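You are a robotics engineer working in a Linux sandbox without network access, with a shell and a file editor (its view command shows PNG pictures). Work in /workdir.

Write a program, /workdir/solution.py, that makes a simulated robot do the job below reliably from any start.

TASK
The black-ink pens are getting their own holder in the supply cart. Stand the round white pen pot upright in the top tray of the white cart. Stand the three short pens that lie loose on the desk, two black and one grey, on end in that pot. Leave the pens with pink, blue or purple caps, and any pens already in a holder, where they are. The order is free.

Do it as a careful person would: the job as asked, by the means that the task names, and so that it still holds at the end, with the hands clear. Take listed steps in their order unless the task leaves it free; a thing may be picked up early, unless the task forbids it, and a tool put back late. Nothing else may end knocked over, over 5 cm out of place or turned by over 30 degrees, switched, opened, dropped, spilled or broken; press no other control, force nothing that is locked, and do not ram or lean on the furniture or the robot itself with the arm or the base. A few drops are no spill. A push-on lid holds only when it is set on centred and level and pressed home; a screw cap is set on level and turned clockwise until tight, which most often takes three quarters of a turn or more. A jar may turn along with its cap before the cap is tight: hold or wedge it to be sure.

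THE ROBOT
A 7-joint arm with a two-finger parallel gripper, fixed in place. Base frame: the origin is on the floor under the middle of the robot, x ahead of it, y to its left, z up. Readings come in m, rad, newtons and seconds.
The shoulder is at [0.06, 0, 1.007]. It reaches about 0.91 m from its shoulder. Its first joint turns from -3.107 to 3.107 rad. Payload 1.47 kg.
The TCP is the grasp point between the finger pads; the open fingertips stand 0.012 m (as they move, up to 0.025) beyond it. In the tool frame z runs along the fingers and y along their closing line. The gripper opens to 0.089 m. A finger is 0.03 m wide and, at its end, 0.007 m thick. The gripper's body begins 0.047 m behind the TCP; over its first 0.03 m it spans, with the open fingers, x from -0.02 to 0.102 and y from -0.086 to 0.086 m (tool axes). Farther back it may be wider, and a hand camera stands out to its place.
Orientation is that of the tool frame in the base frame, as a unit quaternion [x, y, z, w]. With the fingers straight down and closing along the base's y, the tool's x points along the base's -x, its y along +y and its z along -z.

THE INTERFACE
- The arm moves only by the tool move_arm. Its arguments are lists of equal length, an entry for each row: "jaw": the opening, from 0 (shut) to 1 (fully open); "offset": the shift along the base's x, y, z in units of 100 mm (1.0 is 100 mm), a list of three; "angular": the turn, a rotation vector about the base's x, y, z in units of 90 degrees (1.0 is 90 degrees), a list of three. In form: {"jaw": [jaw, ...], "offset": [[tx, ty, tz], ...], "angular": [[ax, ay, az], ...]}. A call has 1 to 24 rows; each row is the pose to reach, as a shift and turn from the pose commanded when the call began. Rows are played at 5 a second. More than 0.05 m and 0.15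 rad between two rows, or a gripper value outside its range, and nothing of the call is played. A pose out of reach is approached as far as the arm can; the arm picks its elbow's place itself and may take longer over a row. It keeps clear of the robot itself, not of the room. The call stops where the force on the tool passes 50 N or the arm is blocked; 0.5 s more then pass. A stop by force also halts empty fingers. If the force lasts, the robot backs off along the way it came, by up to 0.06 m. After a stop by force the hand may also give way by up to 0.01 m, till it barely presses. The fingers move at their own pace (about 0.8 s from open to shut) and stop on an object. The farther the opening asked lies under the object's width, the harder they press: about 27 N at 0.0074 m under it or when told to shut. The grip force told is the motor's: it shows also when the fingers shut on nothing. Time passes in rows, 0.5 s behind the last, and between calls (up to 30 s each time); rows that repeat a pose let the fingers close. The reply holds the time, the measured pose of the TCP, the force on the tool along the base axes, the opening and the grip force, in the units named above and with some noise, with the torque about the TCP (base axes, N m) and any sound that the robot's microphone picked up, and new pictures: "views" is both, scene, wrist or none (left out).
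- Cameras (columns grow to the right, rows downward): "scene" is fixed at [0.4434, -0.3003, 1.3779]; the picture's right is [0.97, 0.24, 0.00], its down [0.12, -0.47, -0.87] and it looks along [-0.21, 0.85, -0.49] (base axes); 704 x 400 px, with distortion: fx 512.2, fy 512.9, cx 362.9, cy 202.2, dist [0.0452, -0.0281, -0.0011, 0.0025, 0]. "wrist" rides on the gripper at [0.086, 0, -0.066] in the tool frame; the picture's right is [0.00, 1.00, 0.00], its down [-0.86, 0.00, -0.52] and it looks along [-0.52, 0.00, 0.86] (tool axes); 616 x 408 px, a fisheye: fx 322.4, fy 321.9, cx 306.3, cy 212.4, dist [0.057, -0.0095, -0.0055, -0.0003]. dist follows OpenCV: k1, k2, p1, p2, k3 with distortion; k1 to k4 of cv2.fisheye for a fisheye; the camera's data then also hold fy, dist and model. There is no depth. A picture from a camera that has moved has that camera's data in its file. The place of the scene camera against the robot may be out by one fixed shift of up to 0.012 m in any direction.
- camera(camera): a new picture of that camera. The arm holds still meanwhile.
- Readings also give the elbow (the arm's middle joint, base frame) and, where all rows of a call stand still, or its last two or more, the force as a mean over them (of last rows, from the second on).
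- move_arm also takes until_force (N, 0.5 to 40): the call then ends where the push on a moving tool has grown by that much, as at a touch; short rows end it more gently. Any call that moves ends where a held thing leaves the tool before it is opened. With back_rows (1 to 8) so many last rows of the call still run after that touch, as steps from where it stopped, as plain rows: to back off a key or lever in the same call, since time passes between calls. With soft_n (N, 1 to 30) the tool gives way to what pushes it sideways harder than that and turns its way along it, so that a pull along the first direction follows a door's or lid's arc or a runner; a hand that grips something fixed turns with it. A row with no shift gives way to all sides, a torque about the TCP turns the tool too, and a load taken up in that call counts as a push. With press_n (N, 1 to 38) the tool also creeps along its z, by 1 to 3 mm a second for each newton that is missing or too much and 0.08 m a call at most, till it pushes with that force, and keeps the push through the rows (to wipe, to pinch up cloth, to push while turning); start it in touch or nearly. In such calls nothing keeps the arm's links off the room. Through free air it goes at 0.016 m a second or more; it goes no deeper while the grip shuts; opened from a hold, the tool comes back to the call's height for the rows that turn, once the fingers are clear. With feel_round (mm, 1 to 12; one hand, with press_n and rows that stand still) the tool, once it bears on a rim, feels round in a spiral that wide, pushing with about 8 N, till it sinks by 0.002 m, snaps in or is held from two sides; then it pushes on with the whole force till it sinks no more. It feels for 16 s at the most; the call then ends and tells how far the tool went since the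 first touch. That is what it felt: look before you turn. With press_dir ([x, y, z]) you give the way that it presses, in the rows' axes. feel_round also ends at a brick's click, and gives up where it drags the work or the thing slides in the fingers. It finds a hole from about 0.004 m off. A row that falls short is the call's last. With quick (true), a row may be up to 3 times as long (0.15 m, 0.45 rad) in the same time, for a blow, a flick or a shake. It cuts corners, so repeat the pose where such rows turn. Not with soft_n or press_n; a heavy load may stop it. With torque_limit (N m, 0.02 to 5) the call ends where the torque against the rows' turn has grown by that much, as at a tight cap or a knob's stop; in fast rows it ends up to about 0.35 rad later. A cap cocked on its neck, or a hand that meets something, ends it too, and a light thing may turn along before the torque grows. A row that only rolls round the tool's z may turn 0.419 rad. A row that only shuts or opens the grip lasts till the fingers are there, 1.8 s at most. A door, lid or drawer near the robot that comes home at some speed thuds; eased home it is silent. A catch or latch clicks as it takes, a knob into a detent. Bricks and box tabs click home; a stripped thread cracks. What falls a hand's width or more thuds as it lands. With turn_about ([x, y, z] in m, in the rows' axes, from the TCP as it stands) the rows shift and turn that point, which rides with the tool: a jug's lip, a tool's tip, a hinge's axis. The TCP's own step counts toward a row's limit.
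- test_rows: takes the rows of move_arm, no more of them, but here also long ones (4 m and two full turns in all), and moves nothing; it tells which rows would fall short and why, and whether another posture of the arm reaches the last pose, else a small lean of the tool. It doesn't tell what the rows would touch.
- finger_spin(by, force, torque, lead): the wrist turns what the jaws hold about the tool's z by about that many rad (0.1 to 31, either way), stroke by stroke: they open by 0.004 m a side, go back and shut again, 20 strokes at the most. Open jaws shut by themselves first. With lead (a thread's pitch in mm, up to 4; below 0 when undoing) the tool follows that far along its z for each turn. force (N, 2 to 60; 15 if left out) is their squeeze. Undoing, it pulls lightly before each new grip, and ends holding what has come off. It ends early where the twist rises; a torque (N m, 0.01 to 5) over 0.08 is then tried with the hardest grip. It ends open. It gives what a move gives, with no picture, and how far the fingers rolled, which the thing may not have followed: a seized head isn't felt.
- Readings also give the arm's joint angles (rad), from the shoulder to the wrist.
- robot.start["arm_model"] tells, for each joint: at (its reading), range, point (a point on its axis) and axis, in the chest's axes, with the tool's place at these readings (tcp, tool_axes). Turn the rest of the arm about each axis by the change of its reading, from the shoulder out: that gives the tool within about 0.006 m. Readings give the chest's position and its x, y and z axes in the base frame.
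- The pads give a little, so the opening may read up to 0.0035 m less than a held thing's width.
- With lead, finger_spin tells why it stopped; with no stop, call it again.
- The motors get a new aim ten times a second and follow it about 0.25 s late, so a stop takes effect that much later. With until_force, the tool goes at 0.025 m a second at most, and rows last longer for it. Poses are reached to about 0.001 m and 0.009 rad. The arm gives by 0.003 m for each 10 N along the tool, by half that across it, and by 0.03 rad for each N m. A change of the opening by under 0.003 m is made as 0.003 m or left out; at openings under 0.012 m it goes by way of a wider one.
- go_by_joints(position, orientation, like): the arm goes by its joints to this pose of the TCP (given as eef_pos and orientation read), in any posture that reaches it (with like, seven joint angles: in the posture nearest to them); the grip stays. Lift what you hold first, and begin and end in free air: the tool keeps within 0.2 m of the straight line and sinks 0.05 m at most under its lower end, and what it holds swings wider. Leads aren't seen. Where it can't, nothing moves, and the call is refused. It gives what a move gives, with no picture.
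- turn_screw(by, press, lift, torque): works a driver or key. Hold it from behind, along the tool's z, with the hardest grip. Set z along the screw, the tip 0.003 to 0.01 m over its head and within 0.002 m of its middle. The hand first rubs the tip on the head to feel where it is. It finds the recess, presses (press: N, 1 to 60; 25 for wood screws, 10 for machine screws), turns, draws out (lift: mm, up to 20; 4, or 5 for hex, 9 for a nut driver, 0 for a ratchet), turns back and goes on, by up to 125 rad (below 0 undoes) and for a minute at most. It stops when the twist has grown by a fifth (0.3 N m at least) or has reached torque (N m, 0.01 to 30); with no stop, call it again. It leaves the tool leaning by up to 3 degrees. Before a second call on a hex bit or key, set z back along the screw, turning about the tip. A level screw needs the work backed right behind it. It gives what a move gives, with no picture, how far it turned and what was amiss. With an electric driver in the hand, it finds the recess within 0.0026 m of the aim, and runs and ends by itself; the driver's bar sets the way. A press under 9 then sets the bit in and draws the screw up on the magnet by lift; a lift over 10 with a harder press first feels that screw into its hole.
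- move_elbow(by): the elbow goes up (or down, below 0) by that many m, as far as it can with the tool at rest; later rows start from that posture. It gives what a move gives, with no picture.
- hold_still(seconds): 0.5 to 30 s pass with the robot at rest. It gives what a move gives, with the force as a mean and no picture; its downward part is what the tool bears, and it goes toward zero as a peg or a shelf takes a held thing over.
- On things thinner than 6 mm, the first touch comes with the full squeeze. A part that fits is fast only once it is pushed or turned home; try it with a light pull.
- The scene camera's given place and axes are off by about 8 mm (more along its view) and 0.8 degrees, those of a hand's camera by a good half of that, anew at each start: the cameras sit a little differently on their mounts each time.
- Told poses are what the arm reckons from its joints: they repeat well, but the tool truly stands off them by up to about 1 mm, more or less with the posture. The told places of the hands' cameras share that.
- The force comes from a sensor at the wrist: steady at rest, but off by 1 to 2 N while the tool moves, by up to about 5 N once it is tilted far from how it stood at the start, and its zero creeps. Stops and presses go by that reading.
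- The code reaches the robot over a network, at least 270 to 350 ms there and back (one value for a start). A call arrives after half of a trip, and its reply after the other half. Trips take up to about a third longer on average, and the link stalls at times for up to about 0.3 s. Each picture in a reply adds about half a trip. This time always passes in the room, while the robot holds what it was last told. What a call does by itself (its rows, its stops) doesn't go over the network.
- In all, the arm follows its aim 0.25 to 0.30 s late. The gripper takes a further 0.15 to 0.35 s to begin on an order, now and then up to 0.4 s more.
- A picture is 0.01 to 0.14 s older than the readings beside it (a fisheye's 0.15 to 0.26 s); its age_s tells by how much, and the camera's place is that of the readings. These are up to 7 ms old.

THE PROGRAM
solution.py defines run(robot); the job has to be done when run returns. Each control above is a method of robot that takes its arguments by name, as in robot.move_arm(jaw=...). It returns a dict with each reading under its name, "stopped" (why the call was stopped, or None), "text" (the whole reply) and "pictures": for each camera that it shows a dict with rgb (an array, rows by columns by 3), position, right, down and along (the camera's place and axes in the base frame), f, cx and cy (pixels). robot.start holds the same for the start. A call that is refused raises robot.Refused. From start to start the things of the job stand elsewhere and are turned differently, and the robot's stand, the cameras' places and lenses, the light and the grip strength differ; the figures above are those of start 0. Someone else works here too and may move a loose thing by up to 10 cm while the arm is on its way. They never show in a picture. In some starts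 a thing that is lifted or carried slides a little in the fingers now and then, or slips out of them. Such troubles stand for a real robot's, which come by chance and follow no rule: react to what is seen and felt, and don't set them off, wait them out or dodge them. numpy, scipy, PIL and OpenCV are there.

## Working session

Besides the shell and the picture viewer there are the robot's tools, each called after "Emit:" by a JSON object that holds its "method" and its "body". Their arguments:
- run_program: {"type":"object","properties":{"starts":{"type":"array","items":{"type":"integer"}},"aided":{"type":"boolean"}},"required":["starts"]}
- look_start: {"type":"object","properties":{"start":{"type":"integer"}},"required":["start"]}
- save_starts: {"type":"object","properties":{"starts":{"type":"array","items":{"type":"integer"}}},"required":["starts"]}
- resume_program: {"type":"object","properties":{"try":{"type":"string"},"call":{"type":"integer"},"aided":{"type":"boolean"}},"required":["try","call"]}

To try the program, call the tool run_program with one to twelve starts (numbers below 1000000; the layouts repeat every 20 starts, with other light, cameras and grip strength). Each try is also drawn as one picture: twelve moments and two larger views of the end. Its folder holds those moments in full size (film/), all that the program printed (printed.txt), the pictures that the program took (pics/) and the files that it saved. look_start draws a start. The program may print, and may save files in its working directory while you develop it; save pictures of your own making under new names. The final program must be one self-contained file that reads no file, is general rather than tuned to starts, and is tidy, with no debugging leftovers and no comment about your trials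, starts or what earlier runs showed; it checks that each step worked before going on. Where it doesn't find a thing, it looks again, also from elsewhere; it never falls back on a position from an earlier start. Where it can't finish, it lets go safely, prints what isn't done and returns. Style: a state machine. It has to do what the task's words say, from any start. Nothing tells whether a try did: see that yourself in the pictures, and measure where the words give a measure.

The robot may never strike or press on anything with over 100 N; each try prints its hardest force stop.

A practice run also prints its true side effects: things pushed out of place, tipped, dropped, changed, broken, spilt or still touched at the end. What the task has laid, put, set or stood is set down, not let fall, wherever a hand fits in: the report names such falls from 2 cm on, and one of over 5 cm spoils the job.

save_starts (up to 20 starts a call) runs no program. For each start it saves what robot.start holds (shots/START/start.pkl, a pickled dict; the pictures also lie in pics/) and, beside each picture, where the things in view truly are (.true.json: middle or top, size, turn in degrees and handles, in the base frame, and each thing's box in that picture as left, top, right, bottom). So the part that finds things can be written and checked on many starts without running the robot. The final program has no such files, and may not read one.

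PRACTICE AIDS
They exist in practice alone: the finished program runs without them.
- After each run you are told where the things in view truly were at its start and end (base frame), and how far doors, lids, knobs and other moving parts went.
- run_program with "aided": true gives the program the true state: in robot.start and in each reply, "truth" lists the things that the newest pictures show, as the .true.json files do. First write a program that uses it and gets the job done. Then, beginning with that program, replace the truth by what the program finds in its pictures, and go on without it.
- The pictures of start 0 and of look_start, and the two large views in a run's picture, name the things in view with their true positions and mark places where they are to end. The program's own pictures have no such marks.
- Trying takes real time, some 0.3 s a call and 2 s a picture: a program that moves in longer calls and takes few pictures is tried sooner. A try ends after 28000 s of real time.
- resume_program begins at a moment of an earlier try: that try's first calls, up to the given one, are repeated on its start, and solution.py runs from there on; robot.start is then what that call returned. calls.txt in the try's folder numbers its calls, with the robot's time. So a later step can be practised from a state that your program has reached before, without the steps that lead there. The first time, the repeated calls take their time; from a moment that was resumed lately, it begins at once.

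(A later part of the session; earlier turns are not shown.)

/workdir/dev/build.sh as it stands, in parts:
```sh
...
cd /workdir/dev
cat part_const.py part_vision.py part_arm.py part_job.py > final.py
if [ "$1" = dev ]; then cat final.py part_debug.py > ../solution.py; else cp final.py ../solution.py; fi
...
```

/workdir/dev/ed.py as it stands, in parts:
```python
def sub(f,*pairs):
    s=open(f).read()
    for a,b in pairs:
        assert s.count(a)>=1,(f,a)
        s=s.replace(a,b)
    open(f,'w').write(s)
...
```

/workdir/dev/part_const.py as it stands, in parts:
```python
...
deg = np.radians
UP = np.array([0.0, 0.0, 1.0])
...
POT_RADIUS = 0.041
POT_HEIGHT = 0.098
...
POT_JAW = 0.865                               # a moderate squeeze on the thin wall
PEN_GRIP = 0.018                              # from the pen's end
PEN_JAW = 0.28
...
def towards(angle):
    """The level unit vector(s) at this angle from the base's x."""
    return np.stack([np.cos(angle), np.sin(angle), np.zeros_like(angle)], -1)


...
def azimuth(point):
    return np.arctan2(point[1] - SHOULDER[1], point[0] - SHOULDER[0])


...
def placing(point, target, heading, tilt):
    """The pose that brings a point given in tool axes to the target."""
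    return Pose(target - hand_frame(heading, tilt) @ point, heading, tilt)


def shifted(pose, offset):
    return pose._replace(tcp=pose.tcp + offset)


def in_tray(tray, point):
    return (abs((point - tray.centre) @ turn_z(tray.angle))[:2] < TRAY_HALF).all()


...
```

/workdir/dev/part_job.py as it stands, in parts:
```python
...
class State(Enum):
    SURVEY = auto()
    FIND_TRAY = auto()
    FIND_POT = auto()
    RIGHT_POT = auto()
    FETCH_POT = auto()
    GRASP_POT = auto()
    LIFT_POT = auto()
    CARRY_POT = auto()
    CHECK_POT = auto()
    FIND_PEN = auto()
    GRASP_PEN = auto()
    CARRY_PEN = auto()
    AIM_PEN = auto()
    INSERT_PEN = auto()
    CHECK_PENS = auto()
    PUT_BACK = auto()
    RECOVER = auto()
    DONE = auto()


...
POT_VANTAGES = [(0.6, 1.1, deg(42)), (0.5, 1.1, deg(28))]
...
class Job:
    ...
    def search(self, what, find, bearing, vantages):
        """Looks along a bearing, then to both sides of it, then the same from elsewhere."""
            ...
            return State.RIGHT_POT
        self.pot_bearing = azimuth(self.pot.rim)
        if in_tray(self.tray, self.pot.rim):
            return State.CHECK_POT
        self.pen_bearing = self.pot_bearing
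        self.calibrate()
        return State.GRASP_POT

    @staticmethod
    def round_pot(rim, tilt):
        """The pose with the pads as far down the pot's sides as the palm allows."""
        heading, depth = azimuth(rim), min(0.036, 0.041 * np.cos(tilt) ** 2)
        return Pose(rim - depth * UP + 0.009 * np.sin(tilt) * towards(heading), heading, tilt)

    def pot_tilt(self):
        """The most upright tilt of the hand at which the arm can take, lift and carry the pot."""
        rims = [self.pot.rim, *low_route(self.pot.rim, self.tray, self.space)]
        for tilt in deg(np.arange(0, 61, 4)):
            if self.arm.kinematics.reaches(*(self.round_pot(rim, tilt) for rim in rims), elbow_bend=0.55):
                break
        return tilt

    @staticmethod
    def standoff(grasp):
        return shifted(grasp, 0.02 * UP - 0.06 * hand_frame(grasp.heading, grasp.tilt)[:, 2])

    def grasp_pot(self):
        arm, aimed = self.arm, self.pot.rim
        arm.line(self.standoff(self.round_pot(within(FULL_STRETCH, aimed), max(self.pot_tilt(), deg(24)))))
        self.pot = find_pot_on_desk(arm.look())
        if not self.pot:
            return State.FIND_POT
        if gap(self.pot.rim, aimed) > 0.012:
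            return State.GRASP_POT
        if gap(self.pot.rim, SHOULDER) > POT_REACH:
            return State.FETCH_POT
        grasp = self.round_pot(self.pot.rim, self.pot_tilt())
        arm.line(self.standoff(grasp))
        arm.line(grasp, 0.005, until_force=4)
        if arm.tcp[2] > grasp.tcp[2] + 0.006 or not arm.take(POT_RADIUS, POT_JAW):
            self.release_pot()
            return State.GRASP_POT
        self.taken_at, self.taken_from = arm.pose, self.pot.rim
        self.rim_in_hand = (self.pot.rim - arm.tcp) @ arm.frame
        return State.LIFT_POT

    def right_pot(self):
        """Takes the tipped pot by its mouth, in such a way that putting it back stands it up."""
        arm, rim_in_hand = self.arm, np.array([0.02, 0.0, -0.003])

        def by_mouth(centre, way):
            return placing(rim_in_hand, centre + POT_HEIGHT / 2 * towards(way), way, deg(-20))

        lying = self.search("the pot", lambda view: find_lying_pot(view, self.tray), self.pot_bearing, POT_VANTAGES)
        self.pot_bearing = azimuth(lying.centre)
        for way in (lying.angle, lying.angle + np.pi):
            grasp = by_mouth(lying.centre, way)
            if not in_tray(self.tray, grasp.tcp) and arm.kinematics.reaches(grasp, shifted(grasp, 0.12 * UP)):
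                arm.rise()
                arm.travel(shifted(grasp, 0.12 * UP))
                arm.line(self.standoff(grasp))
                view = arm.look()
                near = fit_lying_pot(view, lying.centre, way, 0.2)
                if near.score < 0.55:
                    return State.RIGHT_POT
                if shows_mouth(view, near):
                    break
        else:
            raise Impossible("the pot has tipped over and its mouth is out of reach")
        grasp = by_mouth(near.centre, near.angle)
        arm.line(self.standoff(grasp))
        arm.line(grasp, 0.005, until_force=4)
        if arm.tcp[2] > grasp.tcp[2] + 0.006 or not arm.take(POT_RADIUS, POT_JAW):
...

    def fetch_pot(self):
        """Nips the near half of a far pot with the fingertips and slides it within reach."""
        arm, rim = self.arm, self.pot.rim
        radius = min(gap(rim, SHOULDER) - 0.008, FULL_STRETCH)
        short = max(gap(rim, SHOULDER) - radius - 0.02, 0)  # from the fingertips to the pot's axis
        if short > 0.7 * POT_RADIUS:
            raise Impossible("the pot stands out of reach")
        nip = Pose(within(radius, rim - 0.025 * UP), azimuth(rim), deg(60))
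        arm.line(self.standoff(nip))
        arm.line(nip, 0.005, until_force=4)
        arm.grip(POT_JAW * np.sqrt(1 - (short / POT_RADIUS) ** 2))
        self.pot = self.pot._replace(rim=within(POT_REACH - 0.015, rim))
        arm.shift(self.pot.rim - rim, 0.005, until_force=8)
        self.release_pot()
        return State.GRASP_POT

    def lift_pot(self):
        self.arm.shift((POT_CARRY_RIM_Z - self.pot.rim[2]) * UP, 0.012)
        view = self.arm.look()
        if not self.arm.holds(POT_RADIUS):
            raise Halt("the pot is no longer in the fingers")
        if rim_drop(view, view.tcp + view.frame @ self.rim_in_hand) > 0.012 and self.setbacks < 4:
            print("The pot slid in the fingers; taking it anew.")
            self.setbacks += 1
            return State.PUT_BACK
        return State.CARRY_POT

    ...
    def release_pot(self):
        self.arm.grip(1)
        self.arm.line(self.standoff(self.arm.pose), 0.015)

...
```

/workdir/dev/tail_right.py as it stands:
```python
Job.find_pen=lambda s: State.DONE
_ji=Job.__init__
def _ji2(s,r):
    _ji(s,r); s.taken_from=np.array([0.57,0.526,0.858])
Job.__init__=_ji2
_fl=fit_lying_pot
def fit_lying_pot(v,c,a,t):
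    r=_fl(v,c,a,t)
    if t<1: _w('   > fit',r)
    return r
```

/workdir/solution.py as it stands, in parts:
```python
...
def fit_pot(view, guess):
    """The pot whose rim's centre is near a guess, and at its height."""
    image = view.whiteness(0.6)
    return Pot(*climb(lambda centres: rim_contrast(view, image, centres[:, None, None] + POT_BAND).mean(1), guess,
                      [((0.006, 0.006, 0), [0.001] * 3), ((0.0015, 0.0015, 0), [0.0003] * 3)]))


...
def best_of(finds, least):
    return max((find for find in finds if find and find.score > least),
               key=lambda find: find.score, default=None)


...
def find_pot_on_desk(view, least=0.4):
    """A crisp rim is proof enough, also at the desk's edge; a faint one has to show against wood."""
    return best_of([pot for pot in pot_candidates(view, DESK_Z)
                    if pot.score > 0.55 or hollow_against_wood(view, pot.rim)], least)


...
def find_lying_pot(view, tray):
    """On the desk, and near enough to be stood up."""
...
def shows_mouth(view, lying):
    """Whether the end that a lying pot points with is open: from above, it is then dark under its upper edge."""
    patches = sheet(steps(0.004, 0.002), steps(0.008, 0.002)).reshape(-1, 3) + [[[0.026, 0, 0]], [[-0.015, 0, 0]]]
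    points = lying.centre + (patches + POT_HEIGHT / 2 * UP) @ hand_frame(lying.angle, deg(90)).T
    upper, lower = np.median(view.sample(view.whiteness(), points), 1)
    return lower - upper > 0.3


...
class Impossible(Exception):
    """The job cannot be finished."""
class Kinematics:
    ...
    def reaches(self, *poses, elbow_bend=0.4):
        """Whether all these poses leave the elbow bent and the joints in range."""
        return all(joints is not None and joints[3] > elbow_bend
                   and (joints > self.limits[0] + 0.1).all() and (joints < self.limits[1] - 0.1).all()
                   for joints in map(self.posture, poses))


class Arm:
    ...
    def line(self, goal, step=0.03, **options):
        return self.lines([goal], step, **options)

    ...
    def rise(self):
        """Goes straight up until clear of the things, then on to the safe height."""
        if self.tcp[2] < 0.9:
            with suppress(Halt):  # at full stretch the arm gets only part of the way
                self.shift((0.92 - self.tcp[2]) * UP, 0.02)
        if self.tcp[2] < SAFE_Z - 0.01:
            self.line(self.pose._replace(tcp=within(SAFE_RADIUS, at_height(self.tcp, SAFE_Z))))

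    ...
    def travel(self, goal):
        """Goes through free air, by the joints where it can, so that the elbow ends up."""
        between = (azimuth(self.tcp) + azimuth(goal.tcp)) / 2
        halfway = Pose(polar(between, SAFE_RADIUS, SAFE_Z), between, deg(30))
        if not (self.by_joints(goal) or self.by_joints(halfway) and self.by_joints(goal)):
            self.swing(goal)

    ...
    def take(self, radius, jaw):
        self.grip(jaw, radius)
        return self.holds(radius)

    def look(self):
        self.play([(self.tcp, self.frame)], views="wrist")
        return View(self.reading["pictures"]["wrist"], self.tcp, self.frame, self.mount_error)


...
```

View /tmp/m.png

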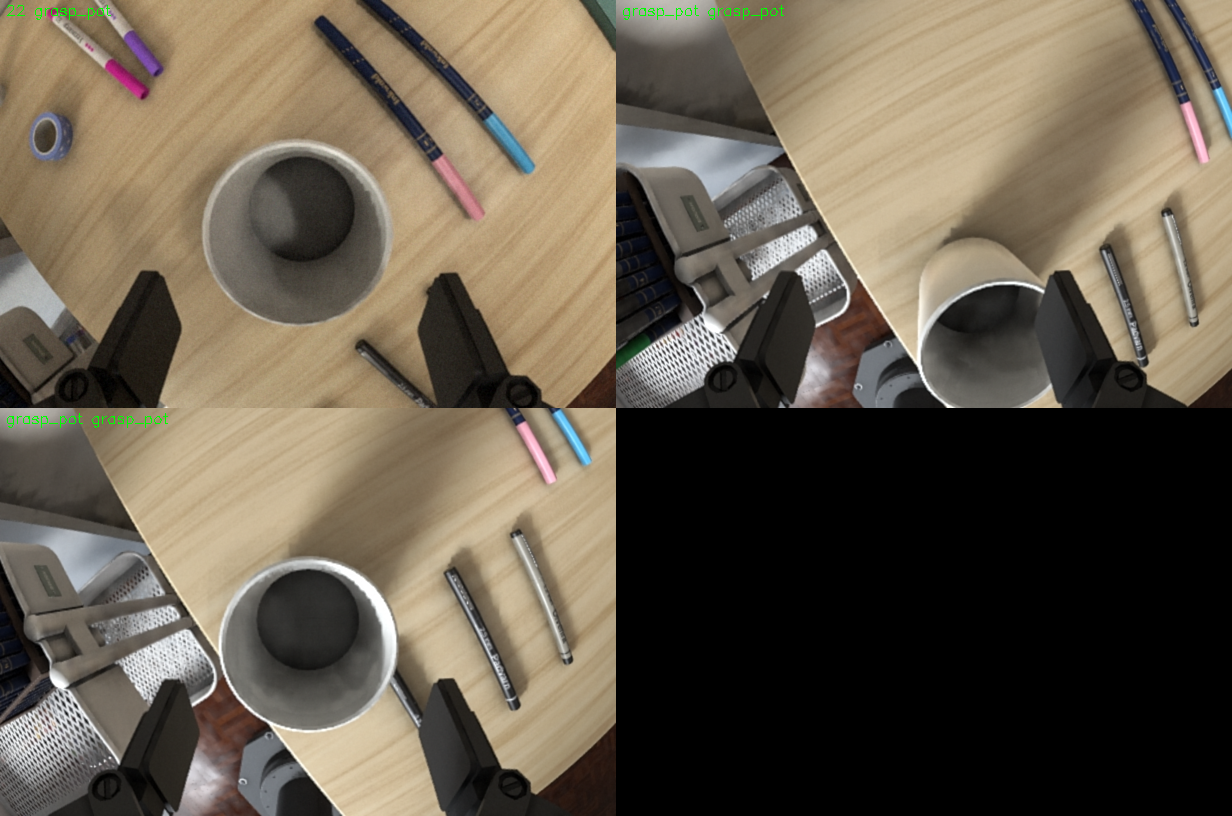

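```bash
cd /workdir/dev && python - <<'E'
from ed import *
sub('part_job.py',("""        self.pot = find_pot_on_desk(arm.look())
        if not self.pot:
""","""        view = arm.look()
        self.pot = find_pot_on_desk(view) or best_of([fit_pot(view, aimed)], 0.3)  # in shade the rim is faint
        if not self.pot:
"""))
s=open('part_job.py').read()
i=s.index('    def right_pot(self):'); j=s.index('    def fetch_pot(self):')
s=s[:i]+s[j:]
new='''    @staticmethod
    def by_mouth(centre, way):
        """The pose with the pads on the sides of a lying pot, at the end that points this way."""
        return placing(TIPPED_RIM_IN_HAND, centre + POT_HEIGHT / 2 * towards(way), way, deg(-20))

    def right_pot(self):
        """Takes the tipped pot by its mouth, in such a way that putting it back stands it up."""
        arm = self.arm
        lying = self.search("the pot", lambda view: find_lying_pot(view, self.tray), self.pot_bearing, POT_VANTAGES)
        self.pot_bearing = azimuth(lying.centre)
        for way in (lying.angle, lying.angle + np.pi):
            aimed = self.by_mouth(lying.centre, way)
            if in_tray(self.tray, aimed.tcp) or not arm.kinematics.reaches(aimed, shifted(aimed, 0.12 * UP)):
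                continue
            arm.rise()
            arm.travel(shifted(aimed, 0.12 * UP))
            arm.line(self.standoff(aimed))
            view = arm.look()
            near = fit_lying_pot(view, lying.centre, way, 0.2)
            if near.score < 0.5:
                return State.RIGHT_POT
            if shows_mouth(view, near):
                if not self.take_pot(self.by_mouth(near.centre, near.angle)):
                    return State.RIGHT_POT
                self.rim_in_hand = TIPPED_RIM_IN_HAND
                self.taken_at = placing(self.rim_in_hand, self.taken_from, azimuth(self.taken_from), deg(70))
                return State.PUT_BACK
        raise Impossible("the pot has tipped over and its mouth is out of reach")

'''
k=s.index('    def lift_pot(self):')
s=s[:k]+new+s[k:]
open('part_job.py','w').write(s)
sub('part_job.py',("""        grasp = self.round_pot(self.pot.rim, self.pot_tilt())
        arm.line(self.standoff(grasp))
        arm.line(grasp, 0.005, until_force=4)
        if arm.tcp[2] > grasp.tcp[2] + 0.006 or not arm.take(POT_RADIUS, POT_JAW):
            self.release_pot()
            return State.GRASP_POT
""","""        if not self.take_pot(self.round_pot(self.pot.rim, self.pot_tilt())):
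            return State.GRASP_POT
"""),("""    def grasp_pot(self):
""","""    def take_pot(self, grasp):
        \"\"\"Tells whether the fingers came down round the pot and hold it; if not, they draw back.\"\"\"
        arm = self.arm
        arm.line(self.standoff(grasp))
        arm.line(grasp, 0.005, until_force=4)
        taken = arm.tcp[2] < grasp.tcp[2] + 0.006 and arm.take(POT_RADIUS, POT_JAW)
        if not taken:
            self.release_pot()
        return taken

    def grasp_pot(self):
"""),("""    FIND_POT = auto()
    RIGHT_POT = auto()
    FETCH_POT = auto()
    GRASP_POT = auto()
""","""    FIND_POT = auto()
    GRASP_POT = auto()
    FETCH_POT = auto()
    RIGHT_POT = auto()
"""))
sub('part_const.py',("""PEN_GRIP = 0.018 ""","""TIPPED_RIM_IN_HAND = np.array([0.02, 0, -0.003])  # tool axes: the mouth of a pot that is taken lying
PEN_GRIP = 0.018 """))
E
./build.sh dev && cat tail_right.py >> ../solution.py; sed -n '/^# How the things/,/^SAFE_RADIUS/p' part_const.py; cat summ.py
```

```text
1141 final.py
# How the things are handled.
FULL_OPENING = 0.089
PAD_CORNER = np.array([-0.015, 0.0, 0.0245])  # tool axes: what meets the desk in a tilted pinch
POT_JAW = 0.865                               # a moderate squeeze on the thin wall
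TIPPED_RIM_IN_HAND = np.array([0.02, 0, -0.003])  # tool axes: the mouth of a pot that is taken lying
PEN_GRIP = 0.018                              # from the pen's end
PEN_JAW = 0.28
PEN_LEAN = deg(17)                            # from upright, while it goes into the pot
PEN_LANES = (0.0, 0.016, -0.016)              # side by side across the pot
POT_CARRY_RIM_Z = 0.935                       # its base then clears the tray's rim, even after a slide
POT_REACH = 0.855                             # from the shoulder; a pot beyond it is first slid nearer
FULL_STRETCH = 0.882                          # of the TCP at the pot's height
SAFE_Z = 1.05
SAFE_RADIUS = 0.6                             # what the arm reaches at that height
import sys,re,glob,numpy as np
AB=dict(survey='S',find_tray='Ft',find_pot='Fp',grasp_pot='Gp',lift_pot='Lp',carry_pot='Cp',check_pot='Kp',find_pen='f',grasp_pen='g',carry_pen='c',aim_pen='a',insert_pen='i',check_pens='k',put_back='PUTBACK',recover='RECOVER')
for d in sorted(sum([glob.glob(f'/workdir/runs/{a}*') for a in sys.argv[1:]],[])):
    out=[]; t=''
    for l in open(d+'/out.txt'):
        if l.startswith('STATE'): out.append(AB.get(l.split()[1],l.split()[1]))
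        elif l.startswith('!!'): out.append('<'+l[3:70].strip()+'>')
        elif '> count_pens' in l: out[-1]+=l.split()[-1]
        elif '> rim_drop' in l:
            if abs(float(l.split()[-1]))>0.007: out.append(f'sag{float(l.split()[-1])*1000:.0f}')
        elif '> track_pen' in l:
            m=re.search(r'slant=\((.*?)\), tip=\(\[(.*?)\]',l)
            if not m: out.append('?')
            elif abs(np.degrees(float(m[1]))-45)>6: out.append(f'slant{np.degrees(float(m[1])):.0f}')
        elif l.startswith('Traceback'): out.append('CRASH')
        elif re.match(r'   \d',l):
            t=l.split()[0]
            if 'thud' in l: out.append('THUD')
    print(d.split('/')[-1],t,' '.join(out))
```

Emit:
{"method": "resume_program", "body": {"try": "026_start309", "call": 23, "aided": true}}

```text
start 309: the program ran to its end; ended at 243 s after 76 calls; force stops 0; side effects: none; picture: runs/034_start309/film.png
truly, at the start (base frame, m): pen pot middle [0.57, 0.526, 0.809], turned 66.0 degrees; cart top tray top [0.0, 0.55, 0.692], turned 0.0 degrees; drawing pen middle [0.45, 0.312, 0.766], turned 0.0 degrees; drawing pen middle [0.53, 0.342, 0.766], turned 0.0 degrees; fineliner middle [0.6, 0.339, 0.765], turned 0.0 degrees; drawing pen cap middle [0.45, 0.368, 0.766], turned 0.0 degrees; drawing pen cap middle [0.53, 0.398, 0.766], turned 0.0 degrees; fineliner cap middle [0.6, 0.393, 0.766], turned 0.0 degrees; brush pen cap middle [0.178, 0.543, 0.855], turned 15.0 degrees; brush pen cap middle [0.193, 0.557, 0.855], turned 80.0 degrees
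truly, at the end (base frame, m): pen pot middle [-0.068, 0.551, 0.741], turned 133.0 degrees; cart top tray top [0.0, 0.55, 0.692], turned 0.0 degrees; drawing pen middle [0.45, 0.312, 0.766], turned 0.0 degrees; brush pen cap middle [0.056, 0.557, 0.855], turned -58.0 degrees; brush pen cap middle [0.056, 0.572, 0.855], turned -57.0 degrees; brush pen cap middle [0.056, 0.586, 0.855], turned -84.0 degrees; brush pen cap middle [0.056, 0.605, 0.855], turned -104.0 degrees; brush pen cap middle [0.071, 0.543, 0.855], turned -75.0 degrees; brush pen cap middle [0.071, 0.562, 0.855], turned 18.0 degrees; brush pen cap middle [0.071, 0.576, 0.855], turned 0.0 degrees; brush pen cap middle [0.056, 0.62, 0.855], turned -125.0 degrees; brush pen middle [0.058, 0.559, 0.779], turned -58.0 degrees; brush pen middle [0.058, 0.573, 0.779], turned -57.0 degrees; brush pen cap middle [0.071, 0.591, 0.855], turned -125.0 degrees; brush pen middle [0.058, 0.587, 0.779], turned -84.0 degrees; brush pen cap middle [0.071, 0.605, 0.855], turned 84.0 degrees
The pot stands in the top tray with the three pens in it.
```

```bash
cd /workdir/dev && sed -i 's/TIPPED_RIM_IN_HAND/MOUTH_IN_HAND/g' part_const.py part_job.py && python - <<'E'
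from ed import *
sub('part_const.py',("MOUTH_IN_HAND = np.array([0.02, 0, -0.003])  # tool axes: the mouth of a pot that is taken lying","MOUTH_IN_HAND = np.array([0.02, 0, -0.003])   # tool axes: of a pot that is taken lying"))
E
./build.sh dev; mkdir -p v_035 && cp part_*.py v_035/
```

```text
1141 final.py
```

Emit:
{"method": "run_program", "body": {"starts": [400,401,403,408,409,411,413,414,415,417,418,419]}}

```text
start 400: the program ran to its end; ended at 289 s after 111 calls; force stops 0; side effects: none; picture: runs/035_start400/film.png
truly, at the start (base frame, m): pen pot middle [0.491, 0.637, 0.809], turned -87.0 degrees; cart top tray top [0.0, 0.6, 0.692], turned 0.0 degrees; drawing pen middle [0.45, 0.362, 0.766], turned 0.0 degrees; drawing pen middle [0.53, 0.392, 0.766], turned 0.0 degrees; fineliner middle [0.6, 0.389, 0.765], turned 0.0 degrees; brush pen cap middle [0.086, 0.593, 0.855], turned -105.0 degrees; brush pen cap middle [0.1, 0.593, 0.855], turned -35.0 degrees; brush pen cap middle [0.071, 0.593, 0.855], turned -75.0 degrees; brush pen cap middle [0.115, 0.593, 0.855], turned 5.0 degrees; brush pen cap middle [0.135, 0.593, 0.855], turned -50.0 degrees; brush pen cap middle [0.149, 0.593, 0.855], turned 5.0 degrees; brush pen cap middle [0.164, 0.593, 0.855], turned -50.0 degrees; brush pen cap middle [0.091, 0.607, 0.855], turned -9.0 degrees; brush pen cap middle [0.105, 0.607, 0.855], turned -160.0 degrees; brush pen cap middle [0.178, 0.593, 0.855], turned 15.0 degrees; brush pen cap middle [0.12, 0.607, 0.855], turned -46.0 degrees
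truly, at the end (base frame, m): pen pot middle [-0.073, 0.595, 0.741], turned -45.0 degrees; cart top tray top [0.0, 0.6, 0.692], turned 0.0 degrees; drawing pen middle [-0.063, 0.607, 0.764], turned 139.0 degrees; drawing pen middle [-0.061, 0.595, 0.763], turned 127.0 degrees; fineliner middle [-0.05, 0.586, 0.768], turned 98.0 degrees; brush pen cap middle [0.056, 0.607, 0.855], turned -58.0 degrees; brush pen cap middle [0.056, 0.622, 0.855], turned -57.0 degrees; brush pen cap middle [0.056, 0.636, 0.855], turned -84.0 degrees; brush pen cap middle [0.071, 0.593, 0.855], turned -75.0 degrees; brush pen cap middle [0.071, 0.612, 0.855], turned 18.0 degrees; brush pen cap middle [0.056, 0.655, 0.855], turned -104.0 degrees; brush pen cap middle [0.071, 0.626, 0.855], turned 0.0 degrees; brush pen cap middle [0.056, 0.67, 0.855], turned -125.0 degrees; brush pen cap middle [0.071, 0.641, 0.855], turned -125.0 degrees; brush pen cap middle [0.086, 0.593, 0.855], turned -105.0 degrees; brush pen cap middle [0.071, 0.655, 0.855], turned 84.0 degrees
The pot stands in the top tray with the three pens in it.

start 401: the program ran to its end; ended at 296 s after 110 calls; force stops 0; side effects: none; picture: runs/035_start401/film.png
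truly, at the start (base frame, m): pen pot middle [0.471, 0.623, 0.809], turned -83.0 degrees; cart top tray top [0.0, 0.55, 0.692], turned 0.0 degrees; drawing pen middle [0.45, 0.312, 0.766], turned 0.0 degrees; drawing pen middle [0.53, 0.342, 0.766], turned 0.0 degrees; fineliner middle [0.6, 0.339, 0.765], turned 0.0 degrees; brush pen cap middle [0.149, 0.543, 0.855], turned 5.0 degrees; brush pen cap middle [0.164, 0.543, 0.855], turned -50.0 degrees; brush pen cap middle [0.135, 0.543, 0.855], turned -50.0 degrees; brush pen cap middle [0.178, 0.543, 0.855], turned 15.0 degrees; brush pen cap middle [0.115, 0.543, 0.855], turned 5.0 degrees; brush pen cap middle [0.1, 0.543, 0.855], turned -35.0 degrees; brush pen cap middle [0.086, 0.543, 0.855], turned -105.0 degrees; brush pen cap middle [0.164, 0.557, 0.855], turned 85.0 degrees; brush pen cap middle [0.135, 0.557, 0.855], turned -70.0 degrees; brush pen cap middle [0.178, 0.557, 0.855], turned -23.0 degrees; brush pen cap middle [0.12, 0.557, 0.855], turned -46.0 degrees
truly, at the end (base frame, m): pen pot middle [-0.064, 0.554, 0.741], turned -33.0 degrees; cart top tray top [0.0, 0.55, 0.692], turned 0.0 degrees; drawing pen middle [-0.055, 0.566, 0.764], turned 144.0 degrees; drawing pen middle [-0.052, 0.555, 0.763], turned 113.0 degrees; fineliner middle [-0.049, 0.543, 0.763], turned 105.0 degrees; brush pen cap middle [0.056, 0.557, 0.855], turned -58.0 degrees; brush pen cap middle [0.056, 0.572, 0.855], turned -57.0 degrees; brush pen cap middle [0.056, 0.586, 0.855], turned -84.0 degrees; brush pen cap middle [0.056, 0.605, 0.855], turned -104.0 degrees; brush pen cap middle [0.071, 0.543, 0.855], turned -75.0 degrees; brush pen cap middle [0.071, 0.562, 0.855], turned 18.0 degrees; brush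 pen cap middle [0.071, 0.576, 0.855], turned 0.0 degrees; brush pen cap middle [0.056, 0.62, 0.855], turned -125.0 degrees; brush pen cap middle [0.071, 0.591, 0.855], turned -125.0 degrees; brush pen cap middle [0.071, 0.605, 0.855], turned 84.0 degrees; brush pen cap middle [0.056, 0.634, 0.855], turned -96.0 degrees
The pot stands in the top tray with the three pens in it.

start 403: the program ran to its end; ended at 287 s after 111 calls; force stops 0; side effects: none; picture: runs/035_start403/film.png
truly, at the start (base frame, m): pen pot middle [0.786, 0.083, 0.809], turned -180.0 degrees; cart top tray top [0.389, 0.46, 0.692], turned -45.0 degrees; drawing pen middle [0.539, -0.027, 0.766], turned -45.0 degrees; drawing pen middle [0.617, -0.062, 0.766], turned -45.0 degrees; fineliner middle [0.664, -0.113, 0.765], turned -45.0 degrees; drawing pen cap middle [0.578, 0.013, 0.766], turned -45.0 degrees; drawing pen cap middle [0.656, -0.022, 0.766], turned -45.0 degrees; fineliner cap middle [0.702, -0.076, 0.766], turned -45.0 degrees
truly, at the end (base frame, m): pen pot middle [0.342, 0.508, 0.741], turned -125.0 degrees; cart top tray top [0.389, 0.46, 0.692], turned -45.0 degrees; drawing pen middle [0.353, 0.504, 0.763], turned 79.0 degrees; drawing pen middle [0.364, 0.513, 0.768], turned 78.0 degrees; fineliner middle [0.354, 0.49, 0.766], turned 61.0 degrees; brush pen cap middle [0.434, 0.425, 0.855], turned -103.0 degrees; brush pen cap middle [0.444, 0.435, 0.855], turned -102.0 degrees; brush pen cap middle [0.454, 0.445, 0.855], turned -129.0 degrees; brush pen cap middle [0.468, 0.459, 0.855], turned -149.0 degrees; brush pen cap middle [0.434, 0.404, 0.855], turned -120.0 degrees; brush pen cap middle [0.448, 0.418, 0.855],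 turned -27.0 degrees; brush pen cap middle [0.458, 0.428, 0.855], turned -45.0 degrees; brush pen cap middle [0.478, 0.469, 0.855], turned -170.0 degrees; brush pen cap middle [0.468, 0.438, 0.855], turned -170.0 degrees; brush pen cap middle [0.478, 0.449, 0.855], turned 39.0 degrees; brush pen cap middle [0.488, 0.479, 0.855], turned -141.0 degrees
The pot stands in the top tray with the three pens in it.

start 408: the program ran to its end; ended at 295 s after 110 calls; force stops 0; side effects: none; picture: runs/035_start408/film.png
truly, at the start (base frame, m): pen pot middle [0.427, 0.611, 0.809], turned 98.0 degrees; cart top tray top [0.0, 0.65, 0.692], turned 0.0 degrees; drawing pen middle [0.45, 0.412, 0.766], turned 0.0 degrees; drawing pen middle [0.53, 0.442, 0.766], turned 0.0 degrees; fineliner middle [0.6, 0.439, 0.765], turned 0.0 degrees; brush pen cap middle [0.071, 0.643, 0.855], turned -75.0 degrees; brush pen cap middle [0.086, 0.643, 0.855], turned -105.0 degrees; brush pen cap middle [0.1, 0.643, 0.855], turned -35.0 degrees; brush pen cap middle [0.115, 0.643, 0.855], turned 5.0 degrees; brush pen cap middle [0.056, 0.657, 0.855], turned -58.0 degrees; brush pen cap middle [0.091, 0.657, 0.855], turned -9.0 degrees; brush pen cap middle [0.071, 0.662, 0.855], turned 18.0 degrees; brush pen cap middle [0.135, 0.643, 0.855], turned -50.0 degrees; brush pen cap middle [0.105, 0.657, 0.855], turned -160.0 degrees; brush pen cap middle [0.056, 0.672, 0.855], turned -57.0 degrees; brush pen cap middle [0.149, 0.643, 0.855], turned 5.0 degrees
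truly, at the end (base frame, m): pen pot middle [-0.066, 0.651, 0.741], turned 141.0 degrees; cart top tray top [0.0, 0.65, 0.692], turned 0.0 degrees; drawing pen middle [-0.057, 0.665, 0.764], turned 138.0 degrees; drawing pen middle [-0.055, 0.653, 0.763], turned 115.0 degrees; fineliner middle [-0.045, 0.642, 0.767], turned 103.0 degrees; brush pen cap middle [0.056, 0.657, 0.855], turned -58.0 degrees; brush pen cap middle [0.071, 0.643, 0.855], turned -75.0 degrees; brush pen cap middle [0.056, 0.672, 0.855], turned -57.0 degrees; brush pen cap middle [0.071, 0.662, 0.855], turned 18.0 degrees; brush pen cap middle [0.056, 0.686, 0.855], turned -84.0 degrees; brush pen cap middle [0.086, 0.643, 0.855], turned -105.0 degrees; brush pen cap middle [0.071, 0.676, 0.855], turned 0.0 degrees; brush pen cap middle [0.056, 0.705, 0.855], turned -104.0 degrees; brush pen cap middle [0.071, 0.691, 0.855], turned -125.0 degrees; brush pen cap middle [0.091, 0.657, 0.855], turned -9.0 degrees; brush pen cap middle [0.086, 0.672, 0.855], turned -37.0 degrees
The pot stands in the top tray with the three pens in it.

start 409: the program ran to its end; ended at 330 s after 126 calls; force stops 0; side effects: none; picture: runs/035_start409/film.png
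truly, at the start (base frame, m): pen pot middle [0.57, 0.526, 0.809], turned 66.0 degrees; cart top tray top [0.0, 0.55, 0.692], turned 0.0 degrees; drawing pen middle [0.45, 0.312, 0.766], turned 0.0 degrees; drawing pen middle [0.53, 0.342, 0.766], turned 0.0 degrees; fineliner middle [0.6, 0.339, 0.765], turned 0.0 degrees
truly, at the end (base frame, m): pen pot middle [-0.068, 0.55, 0.741], turned 129.0 degrees; drawing pen middle [-0.056, 0.554, 0.763], turned 128.0 degrees; drawing pen middle [-0.058, 0.568, 0.767], turned 118.0 degrees; fineliner middle [-0.052, 0.543, 0.762], turned 77.0 degrees; brush pen cap middle [0.056, 0.557, 0.855], turned -58.0 degrees; brush pen cap middle [0.056, 0.572, 0.855], turned -57.0 degrees; brush pen cap middle [0.056, 0.586, 0.855], turned -84.0 degrees; brush pen cap middle [0.056, 0.605, 0.855], turned -104.0 degrees; brush pen cap middle [0.071, 0.543, 0.855], turned -75.0 degrees; brush pen cap middle [0.071, 0.562, 0.855], turned 18.0 degrees; brush pen cap middle [0.071, 0.576, 0.855], turned 0.0 degrees; brush pen cap middle [0.056, 0.62, 0.855], turned -125.0 degrees; brush pen cap middle [0.071, 0.591, 0.855], turned -125.0 degrees; brush pen cap middle [0.071, 0.605, 0.855], turned 84.0 degrees; brush pen cap middle [0.056, 0.634, 0.855], turned -96.0 degrees; brush pen cap middle [0.086, 0.543, 0.855], turned -105.0 degrees
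CARRY_POT: stopped in row 4: the held thing left the tool; the commanded pose is now the m
The pot stands in the top tray with the three pens in it.

start 411: the program ran to its end; ended at 320 s after 124 calls; force stops 0; side effects: none; picture: runs/035_start411/film.png
truly, at the start (base frame, m): pen pot middle [0.572, 0.635, 0.809], turned -142.0 degrees; cart top tray top [0.05, 0.65, 0.692], turned 0.0 degrees; drawing pen middle [0.5, 0.412, 0.766], turned 0.0 degrees; drawing pen middle [0.58, 0.442, 0.766], turned 0.0 degrees; fineliner middle [0.65, 0.439, 0.765], turned 0.0 degrees
truly, at the end (base frame, m): pen pot middle [-0.017, 0.647, 0.741], turned -92.0 degrees; drawing pen middle [-0.005, 0.648, 0.763], turned 125.0 degrees; drawing pen middle [-0.008, 0.659, 0.764], turned 122.0 degrees; fineliner middle [0.004, 0.637, 0.766], turned 98.0 degrees; brush pen cap middle [0.106, 0.657, 0.855], turned -58.0 degrees; brush pen cap middle [0.106, 0.672, 0.855], turned -57.0 degrees; brush pen cap middle [0.121, 0.643, 0.855], turned -75.0 degrees; brush pen cap middle [0.106, 0.686, 0.855], turned -84.0 degrees; brush pen cap middle [0.121, 0.662, 0.855], turned 18.0 degrees; brush pen cap middle [0.121, 0.676, 0.855], turned 0.0 degrees; brush pen cap middle [0.136, 0.643, 0.855], turned -105.0 degrees; brush pen cap middle [0.106, 0.705, 0.855], turned -104.0 degrees; brush pen cap middle [0.121, 0.691, 0.855], turned -125.0 degrees; brush pen cap middle [0.141, 0.657, 0.855], turned -9.0 degrees; brush pen cap middle [0.136, 0.672, 0.855], turned -37.0 degrees; brush pen cap middle [0.106, 0.72, 0.855], turned -125.0 degrees
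The pot slid in the fingers; taking it anew.
The pot stands in the top tray with the three pens in it.

start 413: the program ran to its end; ended at 305 s after 111 calls; force stops 0; side effects: none; picture: runs/035_start413/film.png
truly, at the start (base frame, m): pen pot middle [0.707, 0.161, 0.809], turned -99.0 degrees; cart top tray top [0.354, 0.424, 0.692], turned -45.0 degrees; drawing pen middle [0.503, -0.062, 0.766], turned -45.0 degrees; drawing pen middle [0.581, -0.098, 0.766], turned -45.0 degrees; fineliner middle [0.629, -0.149, 0.765], turned -45.0 degrees; brush pen cap middle [0.475, 0.293, 0.855], turned -30.0 degrees; brush pen cap middle [0.464, 0.303, 0.855], turned -95.0 degrees; brush pen cap middle [0.454, 0.313, 0.855], turned -40.0 degrees; brush pen cap middle [0.495, 0.293, 0.855], turned 35.0 degrees; brush pen cap middle [0.485, 0.303, 0.855], turned -68.0 degrees; brush pen cap middle [0.444, 0.324, 0.855], turned -95.0 degrees; brush pen cap middle [0.475, 0.313, 0.855], turned 40.0 degrees; brush pen cap middle [0.429, 0.338, 0.855], turned -40.0 degrees; brush pen cap middle [0.505, 0.303, 0.855], turned -174.0 degrees; brush pen cap middle [0.468, 0.327, 0.855], turned -117.0 degrees; brush pen cap middle [0.454, 0.334, 0.855], turned -115.0 degrees
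truly, at the end (base frame, m): pen pot middle [0.315, 0.465, 0.741], turned -52.0 degrees; cart top tray top [0.354, 0.424, 0.692], turned -45.0 degrees; drawing pen middle [0.336, 0.468, 0.768], turned 85.0 degrees; drawing pen middle [0.325, 0.446, 0.768], turned 83.0 degrees; fineliner middle [0.324, 0.46, 0.76], turned 51.0 degrees; brush pen cap middle [0.398, 0.39, 0.855], turned -103.0 degrees; brush pen cap middle [0.409, 0.4, 0.855], turned -102.0 degrees; brush pen cap middle [0.419, 0.41, 0.855], turned -129.0 degrees; brush pen cap middle [0.432, 0.424, 0.855], turned -149.0 degrees; brush pen cap middle [0.398, 0.369, 0.855], turned -120.0 degrees; brush pen cap middle [0.412, 0.383, 0.855], turned -27.0 degrees; brush pen cap middle [0.422, 0.393, 0.855], turned -45.0 degrees; brush pen cap middle [0.443, 0.434, 0.855], turned -170.0 degrees; brush pen cap middle [0.433, 0.403, 0.855], turned -170.0 degrees; brush pen cap middle [0.443, 0.413, 0.855], turned 39.0 degrees; brush pen cap middle [0.453, 0.444, 0.855], turned -141.0 degrees
The pot stands in the top tray with the three pens in it.

start 414: the program ran to its end; ended at 309 s after 113 calls; force stops 0; side effects: none; picture: runs/035_start414/film.png
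truly, at the start (base frame, m): pen pot middle [0.785, 0.074, 0.809], turned 135.0 degrees; cart top tray top [0.354, 0.424, 0.692], turned -45.0 degrees; drawing pen middle [0.503, -0.062, 0.766], turned -45.0 degrees; drawing pen middle [0.581, -0.098, 0.766], turned -45.0 degrees; fineliner middle [0.629, -0.149, 0.765], turned -45.0 degrees; drawing pen cap middle [0.543, -0.022, 0.766], turned -45.0 degrees; brush pen cap middle [0.475, 0.293, 0.855], turned -30.0 degrees; brush pen cap middle [0.495, 0.293, 0.855], turned 35.0 degrees; brush pen cap middle [0.464, 0.303, 0.855], turned -95.0 degrees; drawing pen cap middle [0.621, -0.058, 0.766], turned -45.0 degrees; brush pen cap middle [0.485, 0.303, 0.855], turned -68.0 degrees; brush pen cap middle [0.454, 0.313, 0.855], turned -40.0 degrees; brush pen cap middle [0.505, 0.303, 0.855], turned -174.0 degrees; brush pen cap middle [0.475, 0.313, 0.855], turned 40.0 degrees; brush pen cap middle [0.444, 0.324, 0.855], turned -95.0 degrees; brush pen cap middle [0.498, 0.317, 0.855], turned 155.0 degrees
truly, at the end (base frame, m): pen pot middle [0.31, 0.469, 0.741], turned -169.0 degrees; drawing pen middle [0.32, 0.462, 0.763], turned 102.0 degrees; drawing pen middle [0.326, 0.473, 0.765], turned 103.0 degrees; fineliner middle [0.314, 0.451, 0.763], turned 72.0 degrees; brush pen cap middle [0.398, 0.39, 0.855], turned -103.0 degrees; brush pen cap middle [0.409, 0.4, 0.855], turned -102.0 degrees; brush pen cap middle [0.419, 0.41, 0.855], turned -129.0 degrees; brush pen cap middle [0.432, 0.424, 0.855], turned -149.0 degrees; brush pen cap middle [0.398, 0.369, 0.855], turned -120.0 degrees; brush pen cap middle [0.412, 0.383, 0.855], turned -27.0 degrees; brush pen cap middle [0.422, 0.393, 0.855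], turned -45.0 degrees; brush pen cap middle [0.443, 0.434, 0.855], turned -170.0 degrees; brush pen cap middle [0.433, 0.403, 0.855], turned -170.0 degrees; brush pen cap middle [0.443, 0.413, 0.855], turned 39.0 degrees; brush pen cap middle [0.453, 0.444, 0.855], turned -141.0 degrees; brush pen cap middle [0.409, 0.359, 0.855], turned -150.0 degrees
The pot stands in the top tray with the three pens in it.

start 415: the program ran to its end; ended at 299 s after 111 calls; force stops 0; side effects: none; picture: runs/035_start415/film.png
truly, at the start (base frame, m): pen pot middle [0.561, 0.595, 0.809], turned 160.0 degrees; cart top tray top [0.0, 0.65, 0.692], turned 0.0 degrees; drawing pen middle [0.45, 0.412, 0.766], turned 0.0 degrees; drawing pen middle [0.53, 0.442, 0.766], turned 0.0 degrees; fineliner middle [0.6, 0.439, 0.765], turned 0.0 degrees; brush pen cap middle [0.071, 0.643, 0.855], turned -75.0 degrees; brush pen cap middle [0.086, 0.643, 0.855], turned -105.0 degrees; brush pen cap middle [0.1, 0.643, 0.855], turned -35.0 degrees; brush pen cap middle [0.115, 0.643, 0.855], turned 5.0 degrees; brush pen cap middle [0.135, 0.643, 0.855], turned -50.0 degrees; brush pen cap middle [0.056, 0.657, 0.855], turned -58.0 degrees; brush pen cap middle [0.091, 0.657, 0.855], turned -9.0 degrees; brush pen cap middle [0.105, 0.657, 0.855], turned -160.0 degrees; brush pen cap middle [0.149, 0.643, 0.855], turned 5.0 degrees; brush pen cap middle [0.071, 0.662, 0.855], turned 18.0 degrees; brush pen cap middle [0.12, 0.657, 0.855], turned -46.0 degrees
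truly, at the end (base frame, m): pen pot middle [-0.071, 0.646, 0.741], turned -148.0 degrees; cart top tray top [0.0, 0.65, 0.692], turned 0.0 degrees; drawing pen middle [-0.06, 0.65, 0.763], turned 126.0 degrees; drawing pen middle [-0.061, 0.663, 0.767], turned 118.0 degrees; fineliner middle [-0.051, 0.641, 0.766], turned 96.0 degrees; brush pen cap middle [0.056, 0.657, 0.855], turned -58.0 degrees; brush pen cap middle [0.071, 0.643, 0.855], turned -75.0 degrees; brush pen cap middle [0.056, 0.672, 0.855], turned -57.0 degrees; brush pen cap middle [0.071, 0.662, 0.855], turned 18.0 degrees; brush pen cap middle [0.056, 0.686, 0.855], turned -84.0 degrees; brush pen cap middle [0.086, 0.643, 0.855], turned -105.0 degrees; brush pen cap middle [0.071, 0.676, 0.855], turned 0.0 degrees; brush pen cap middle [0.056, 0.705, 0.855], turned -104.0 degrees; brush pen cap middle [0.071, 0.691, 0.855], turned -125.0 degrees; brush pen cap middle [0.091, 0.657, 0.855], turned -9.0 degrees; brush pen cap middle [0.086, 0.672, 0.855], turned -37.0 degrees
The pot stands in the top tray with the three pens in it.

start 417: the program ran to its end; ended at 298 s after 111 calls; force stops 0; side effects: none; picture: runs/035_start417/film.png
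truly, at the start (base frame, m): pen pot middle [0.575, 0.254, 0.809], turned 62.0 degrees; cart top tray top [0.05, 0.6, 0.692], turned 0.0 degrees; drawing pen middle [0.5, 0.362, 0.766], turned 0.0 degrees; drawing pen middle [0.58, 0.392, 0.766], turned 0.0 degrees; fineliner middle [0.65, 0.389, 0.765], turned 0.0 degrees
truly, at the end (base frame, m): pen pot middle [-0.019, 0.597, 0.741], turned 134.0 degrees; drawing pen middle [-0.006, 0.596, 0.763], turned 129.0 degrees; drawing pen middle [-0.002, 0.611, 0.768], turned 122.0 degrees; fineliner middle [0.002, 0.586, 0.767], turned 99.0 degrees; brush pen cap middle [0.106, 0.607, 0.855], turned -58.0 degrees; brush pen cap middle [0.106, 0.622, 0.855], turned -57.0 degrees; brush pen cap middle [0.106, 0.636, 0.855], turned -84.0 degrees; brush pen cap middle [0.106, 0.655, 0.855], turned -104.0 degrees; brush pen cap middle [0.121, 0.593, 0.855], turned -75.0 degrees; brush pen cap middle [0.121, 0.612, 0.855], turned 18.0 degrees; brush pen cap middle [0.121, 0.626, 0.855], turned 0.0 degrees; brush pen cap middle [0.106, 0.67, 0.855], turned -125.0 degrees; brush pen cap middle [0.121, 0.641, 0.855], turned -125.0 degrees; brush pen cap middle [0.106, 0.684, 0.855], turned -96.0 degrees; brush pen cap middle [0.121, 0.655, 0.855], turned 84.0 degrees; brush pen cap middle [0.136, 0.593, 0.855], turned -105.0 degrees
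The pot stands in the top tray with the three pens in it.

start 418: the program ran to its end; ended at 294 s after 110 calls; force stops 0; side effects: none; picture: runs/035_start418/film.png
truly, at the start (base frame, m): pen pot middle [0.67, 0.179, 0.809], turned 12.0 degrees; cart top tray top [0.389, 0.46, 0.692], turned -45.0 degrees; drawing pen middle [0.539, -0.027, 0.766], turned -45.0 degrees; drawing pen middle [0.617, -0.062, 0.766], turned -45.0 degrees; fineliner middle [0.664, -0.113, 0.765], turned -45.0 degrees; brush pen cap middle [0.434, 0.404, 0.855], turned -120.0 degrees; brush pen cap middle [0.434, 0.425, 0.855], turned -103.0 degrees; brush pen cap middle [0.444, 0.394, 0.855], turned -150.0 degrees; brush pen cap middle [0.448, 0.418, 0.855], turned -27.0 degrees; brush pen cap middle [0.454, 0.384, 0.855], turned -80.0 degrees; brush pen cap middle [0.444, 0.435, 0.855], turned -102.0 degrees; brush pen cap middle [0.458, 0.4, 0.855], turned -54.0 degrees; brush pen cap middle [0.458, 0.428, 0.855], turned -45.0 degrees; brush pen cap middle [0.465, 0.373, 0.855], turned -40.0 degrees; brush pen cap middle [0.465, 0.414, 0.855], turned -82.0 degrees; brush pen cap middle [0.469, 0.39, 0.855], turned 155.0 degrees
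truly, at the end (base frame, m): pen pot middle [0.343, 0.507, 0.741], turned 57.0 degrees; cart top tray top [0.389, 0.46, 0.692], turned -45.0 degrees; drawing pen middle [0.359, 0.514, 0.764], turned 105.0 degrees; drawing pen middle [0.354, 0.502, 0.763], turned 91.0 degrees; fineliner middle [0.355, 0.489, 0.766], turned 61.0 degrees; brush pen cap middle [0.434, 0.425, 0.855], turned -103.0 degrees; brush pen cap middle [0.444, 0.435, 0.855], turned -102.0 degrees; brush pen cap middle [0.454, 0.445, 0.855], turned -129.0 degrees; brush pen cap middle [0.468, 0.459, 0.855], turned -149.0 degrees; brush pen cap middle [0.434, 0.404, 0.855], turned -120.0 degrees; brush pen cap middle [0.448, 0.418, 0.855], turned -27.0 degrees; brush pen cap middle [0.458, 0.428, 0.855], turned -45.0 degrees; brush pen cap middle [0.478, 0.469, 0.855], turned -170.0 degrees; brush pen cap middle [0.468, 0.438, 0.855], turned -170.0 degrees; brush pen cap middle [0.488, 0.479, 0.855], turned -141.0 degrees; brush pen cap middle [0.478, 0.449, 0.855], turned 39.0 degrees
The pot stands in the top tray with the three pens in it.

start 419: the program ran to its end; ended at 296 s after 111 calls; force stops 0; side effects: none; picture: runs/035_start419/film.png
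truly, at the start (base frame, m): pen pot middle [0.508, 0.237, 0.809], turned 87.0 degrees; cart top tray top [0.05, 0.6, 0.692], turned 0.0 degrees; drawing pen middle [0.5, 0.362, 0.766], turned 0.0 degrees; drawing pen middle [0.58, 0.392, 0.766], turned 0.0 degrees; fineliner middle [0.65, 0.389, 0.765], turned 0.0 degrees
truly, at the end (base frame, m): pen pot middle [-0.017, 0.596, 0.741], turned 157.0 degrees; drawing pen middle [-0.005, 0.599, 0.763], turned 120.0 degrees; drawing pen middle [-0.003, 0.613, 0.768], turned 116.0 degrees; fineliner middle [0.005, 0.589, 0.767], turned 93.0 degrees; brush pen cap middle [0.106, 0.607, 0.855], turned -58.0 degrees; brush pen cap middle [0.106, 0.622, 0.855], turned -57.0 degrees; brush pen cap middle [0.106, 0.636, 0.855], turned -84.0 degrees; brush pen cap middle [0.106, 0.655, 0.855], turned -104.0 degrees; brush pen cap middle [0.121, 0.593, 0.855], turned -75.0 degrees; brush pen cap middle [0.121, 0.612, 0.855], turned 18.0 degrees; brush pen cap middle [0.121, 0.626, 0.855], turned 0.0 degrees; brush pen cap middle [0.106, 0.67, 0.855], turned -125.0 degrees; brush pen cap middle [0.121, 0.641, 0.855], turned -125.0 degrees; brush pen cap middle [0.121, 0.655, 0.855], turned 84.0 degrees; brush pen cap middle [0.106, 0.684, 0.855], turned -96.0 degrees; brush pen cap middle [0.136, 0.593, 0.855], turned -105.0 degrees
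The pot stands in the top tray with the three pens in it.
```

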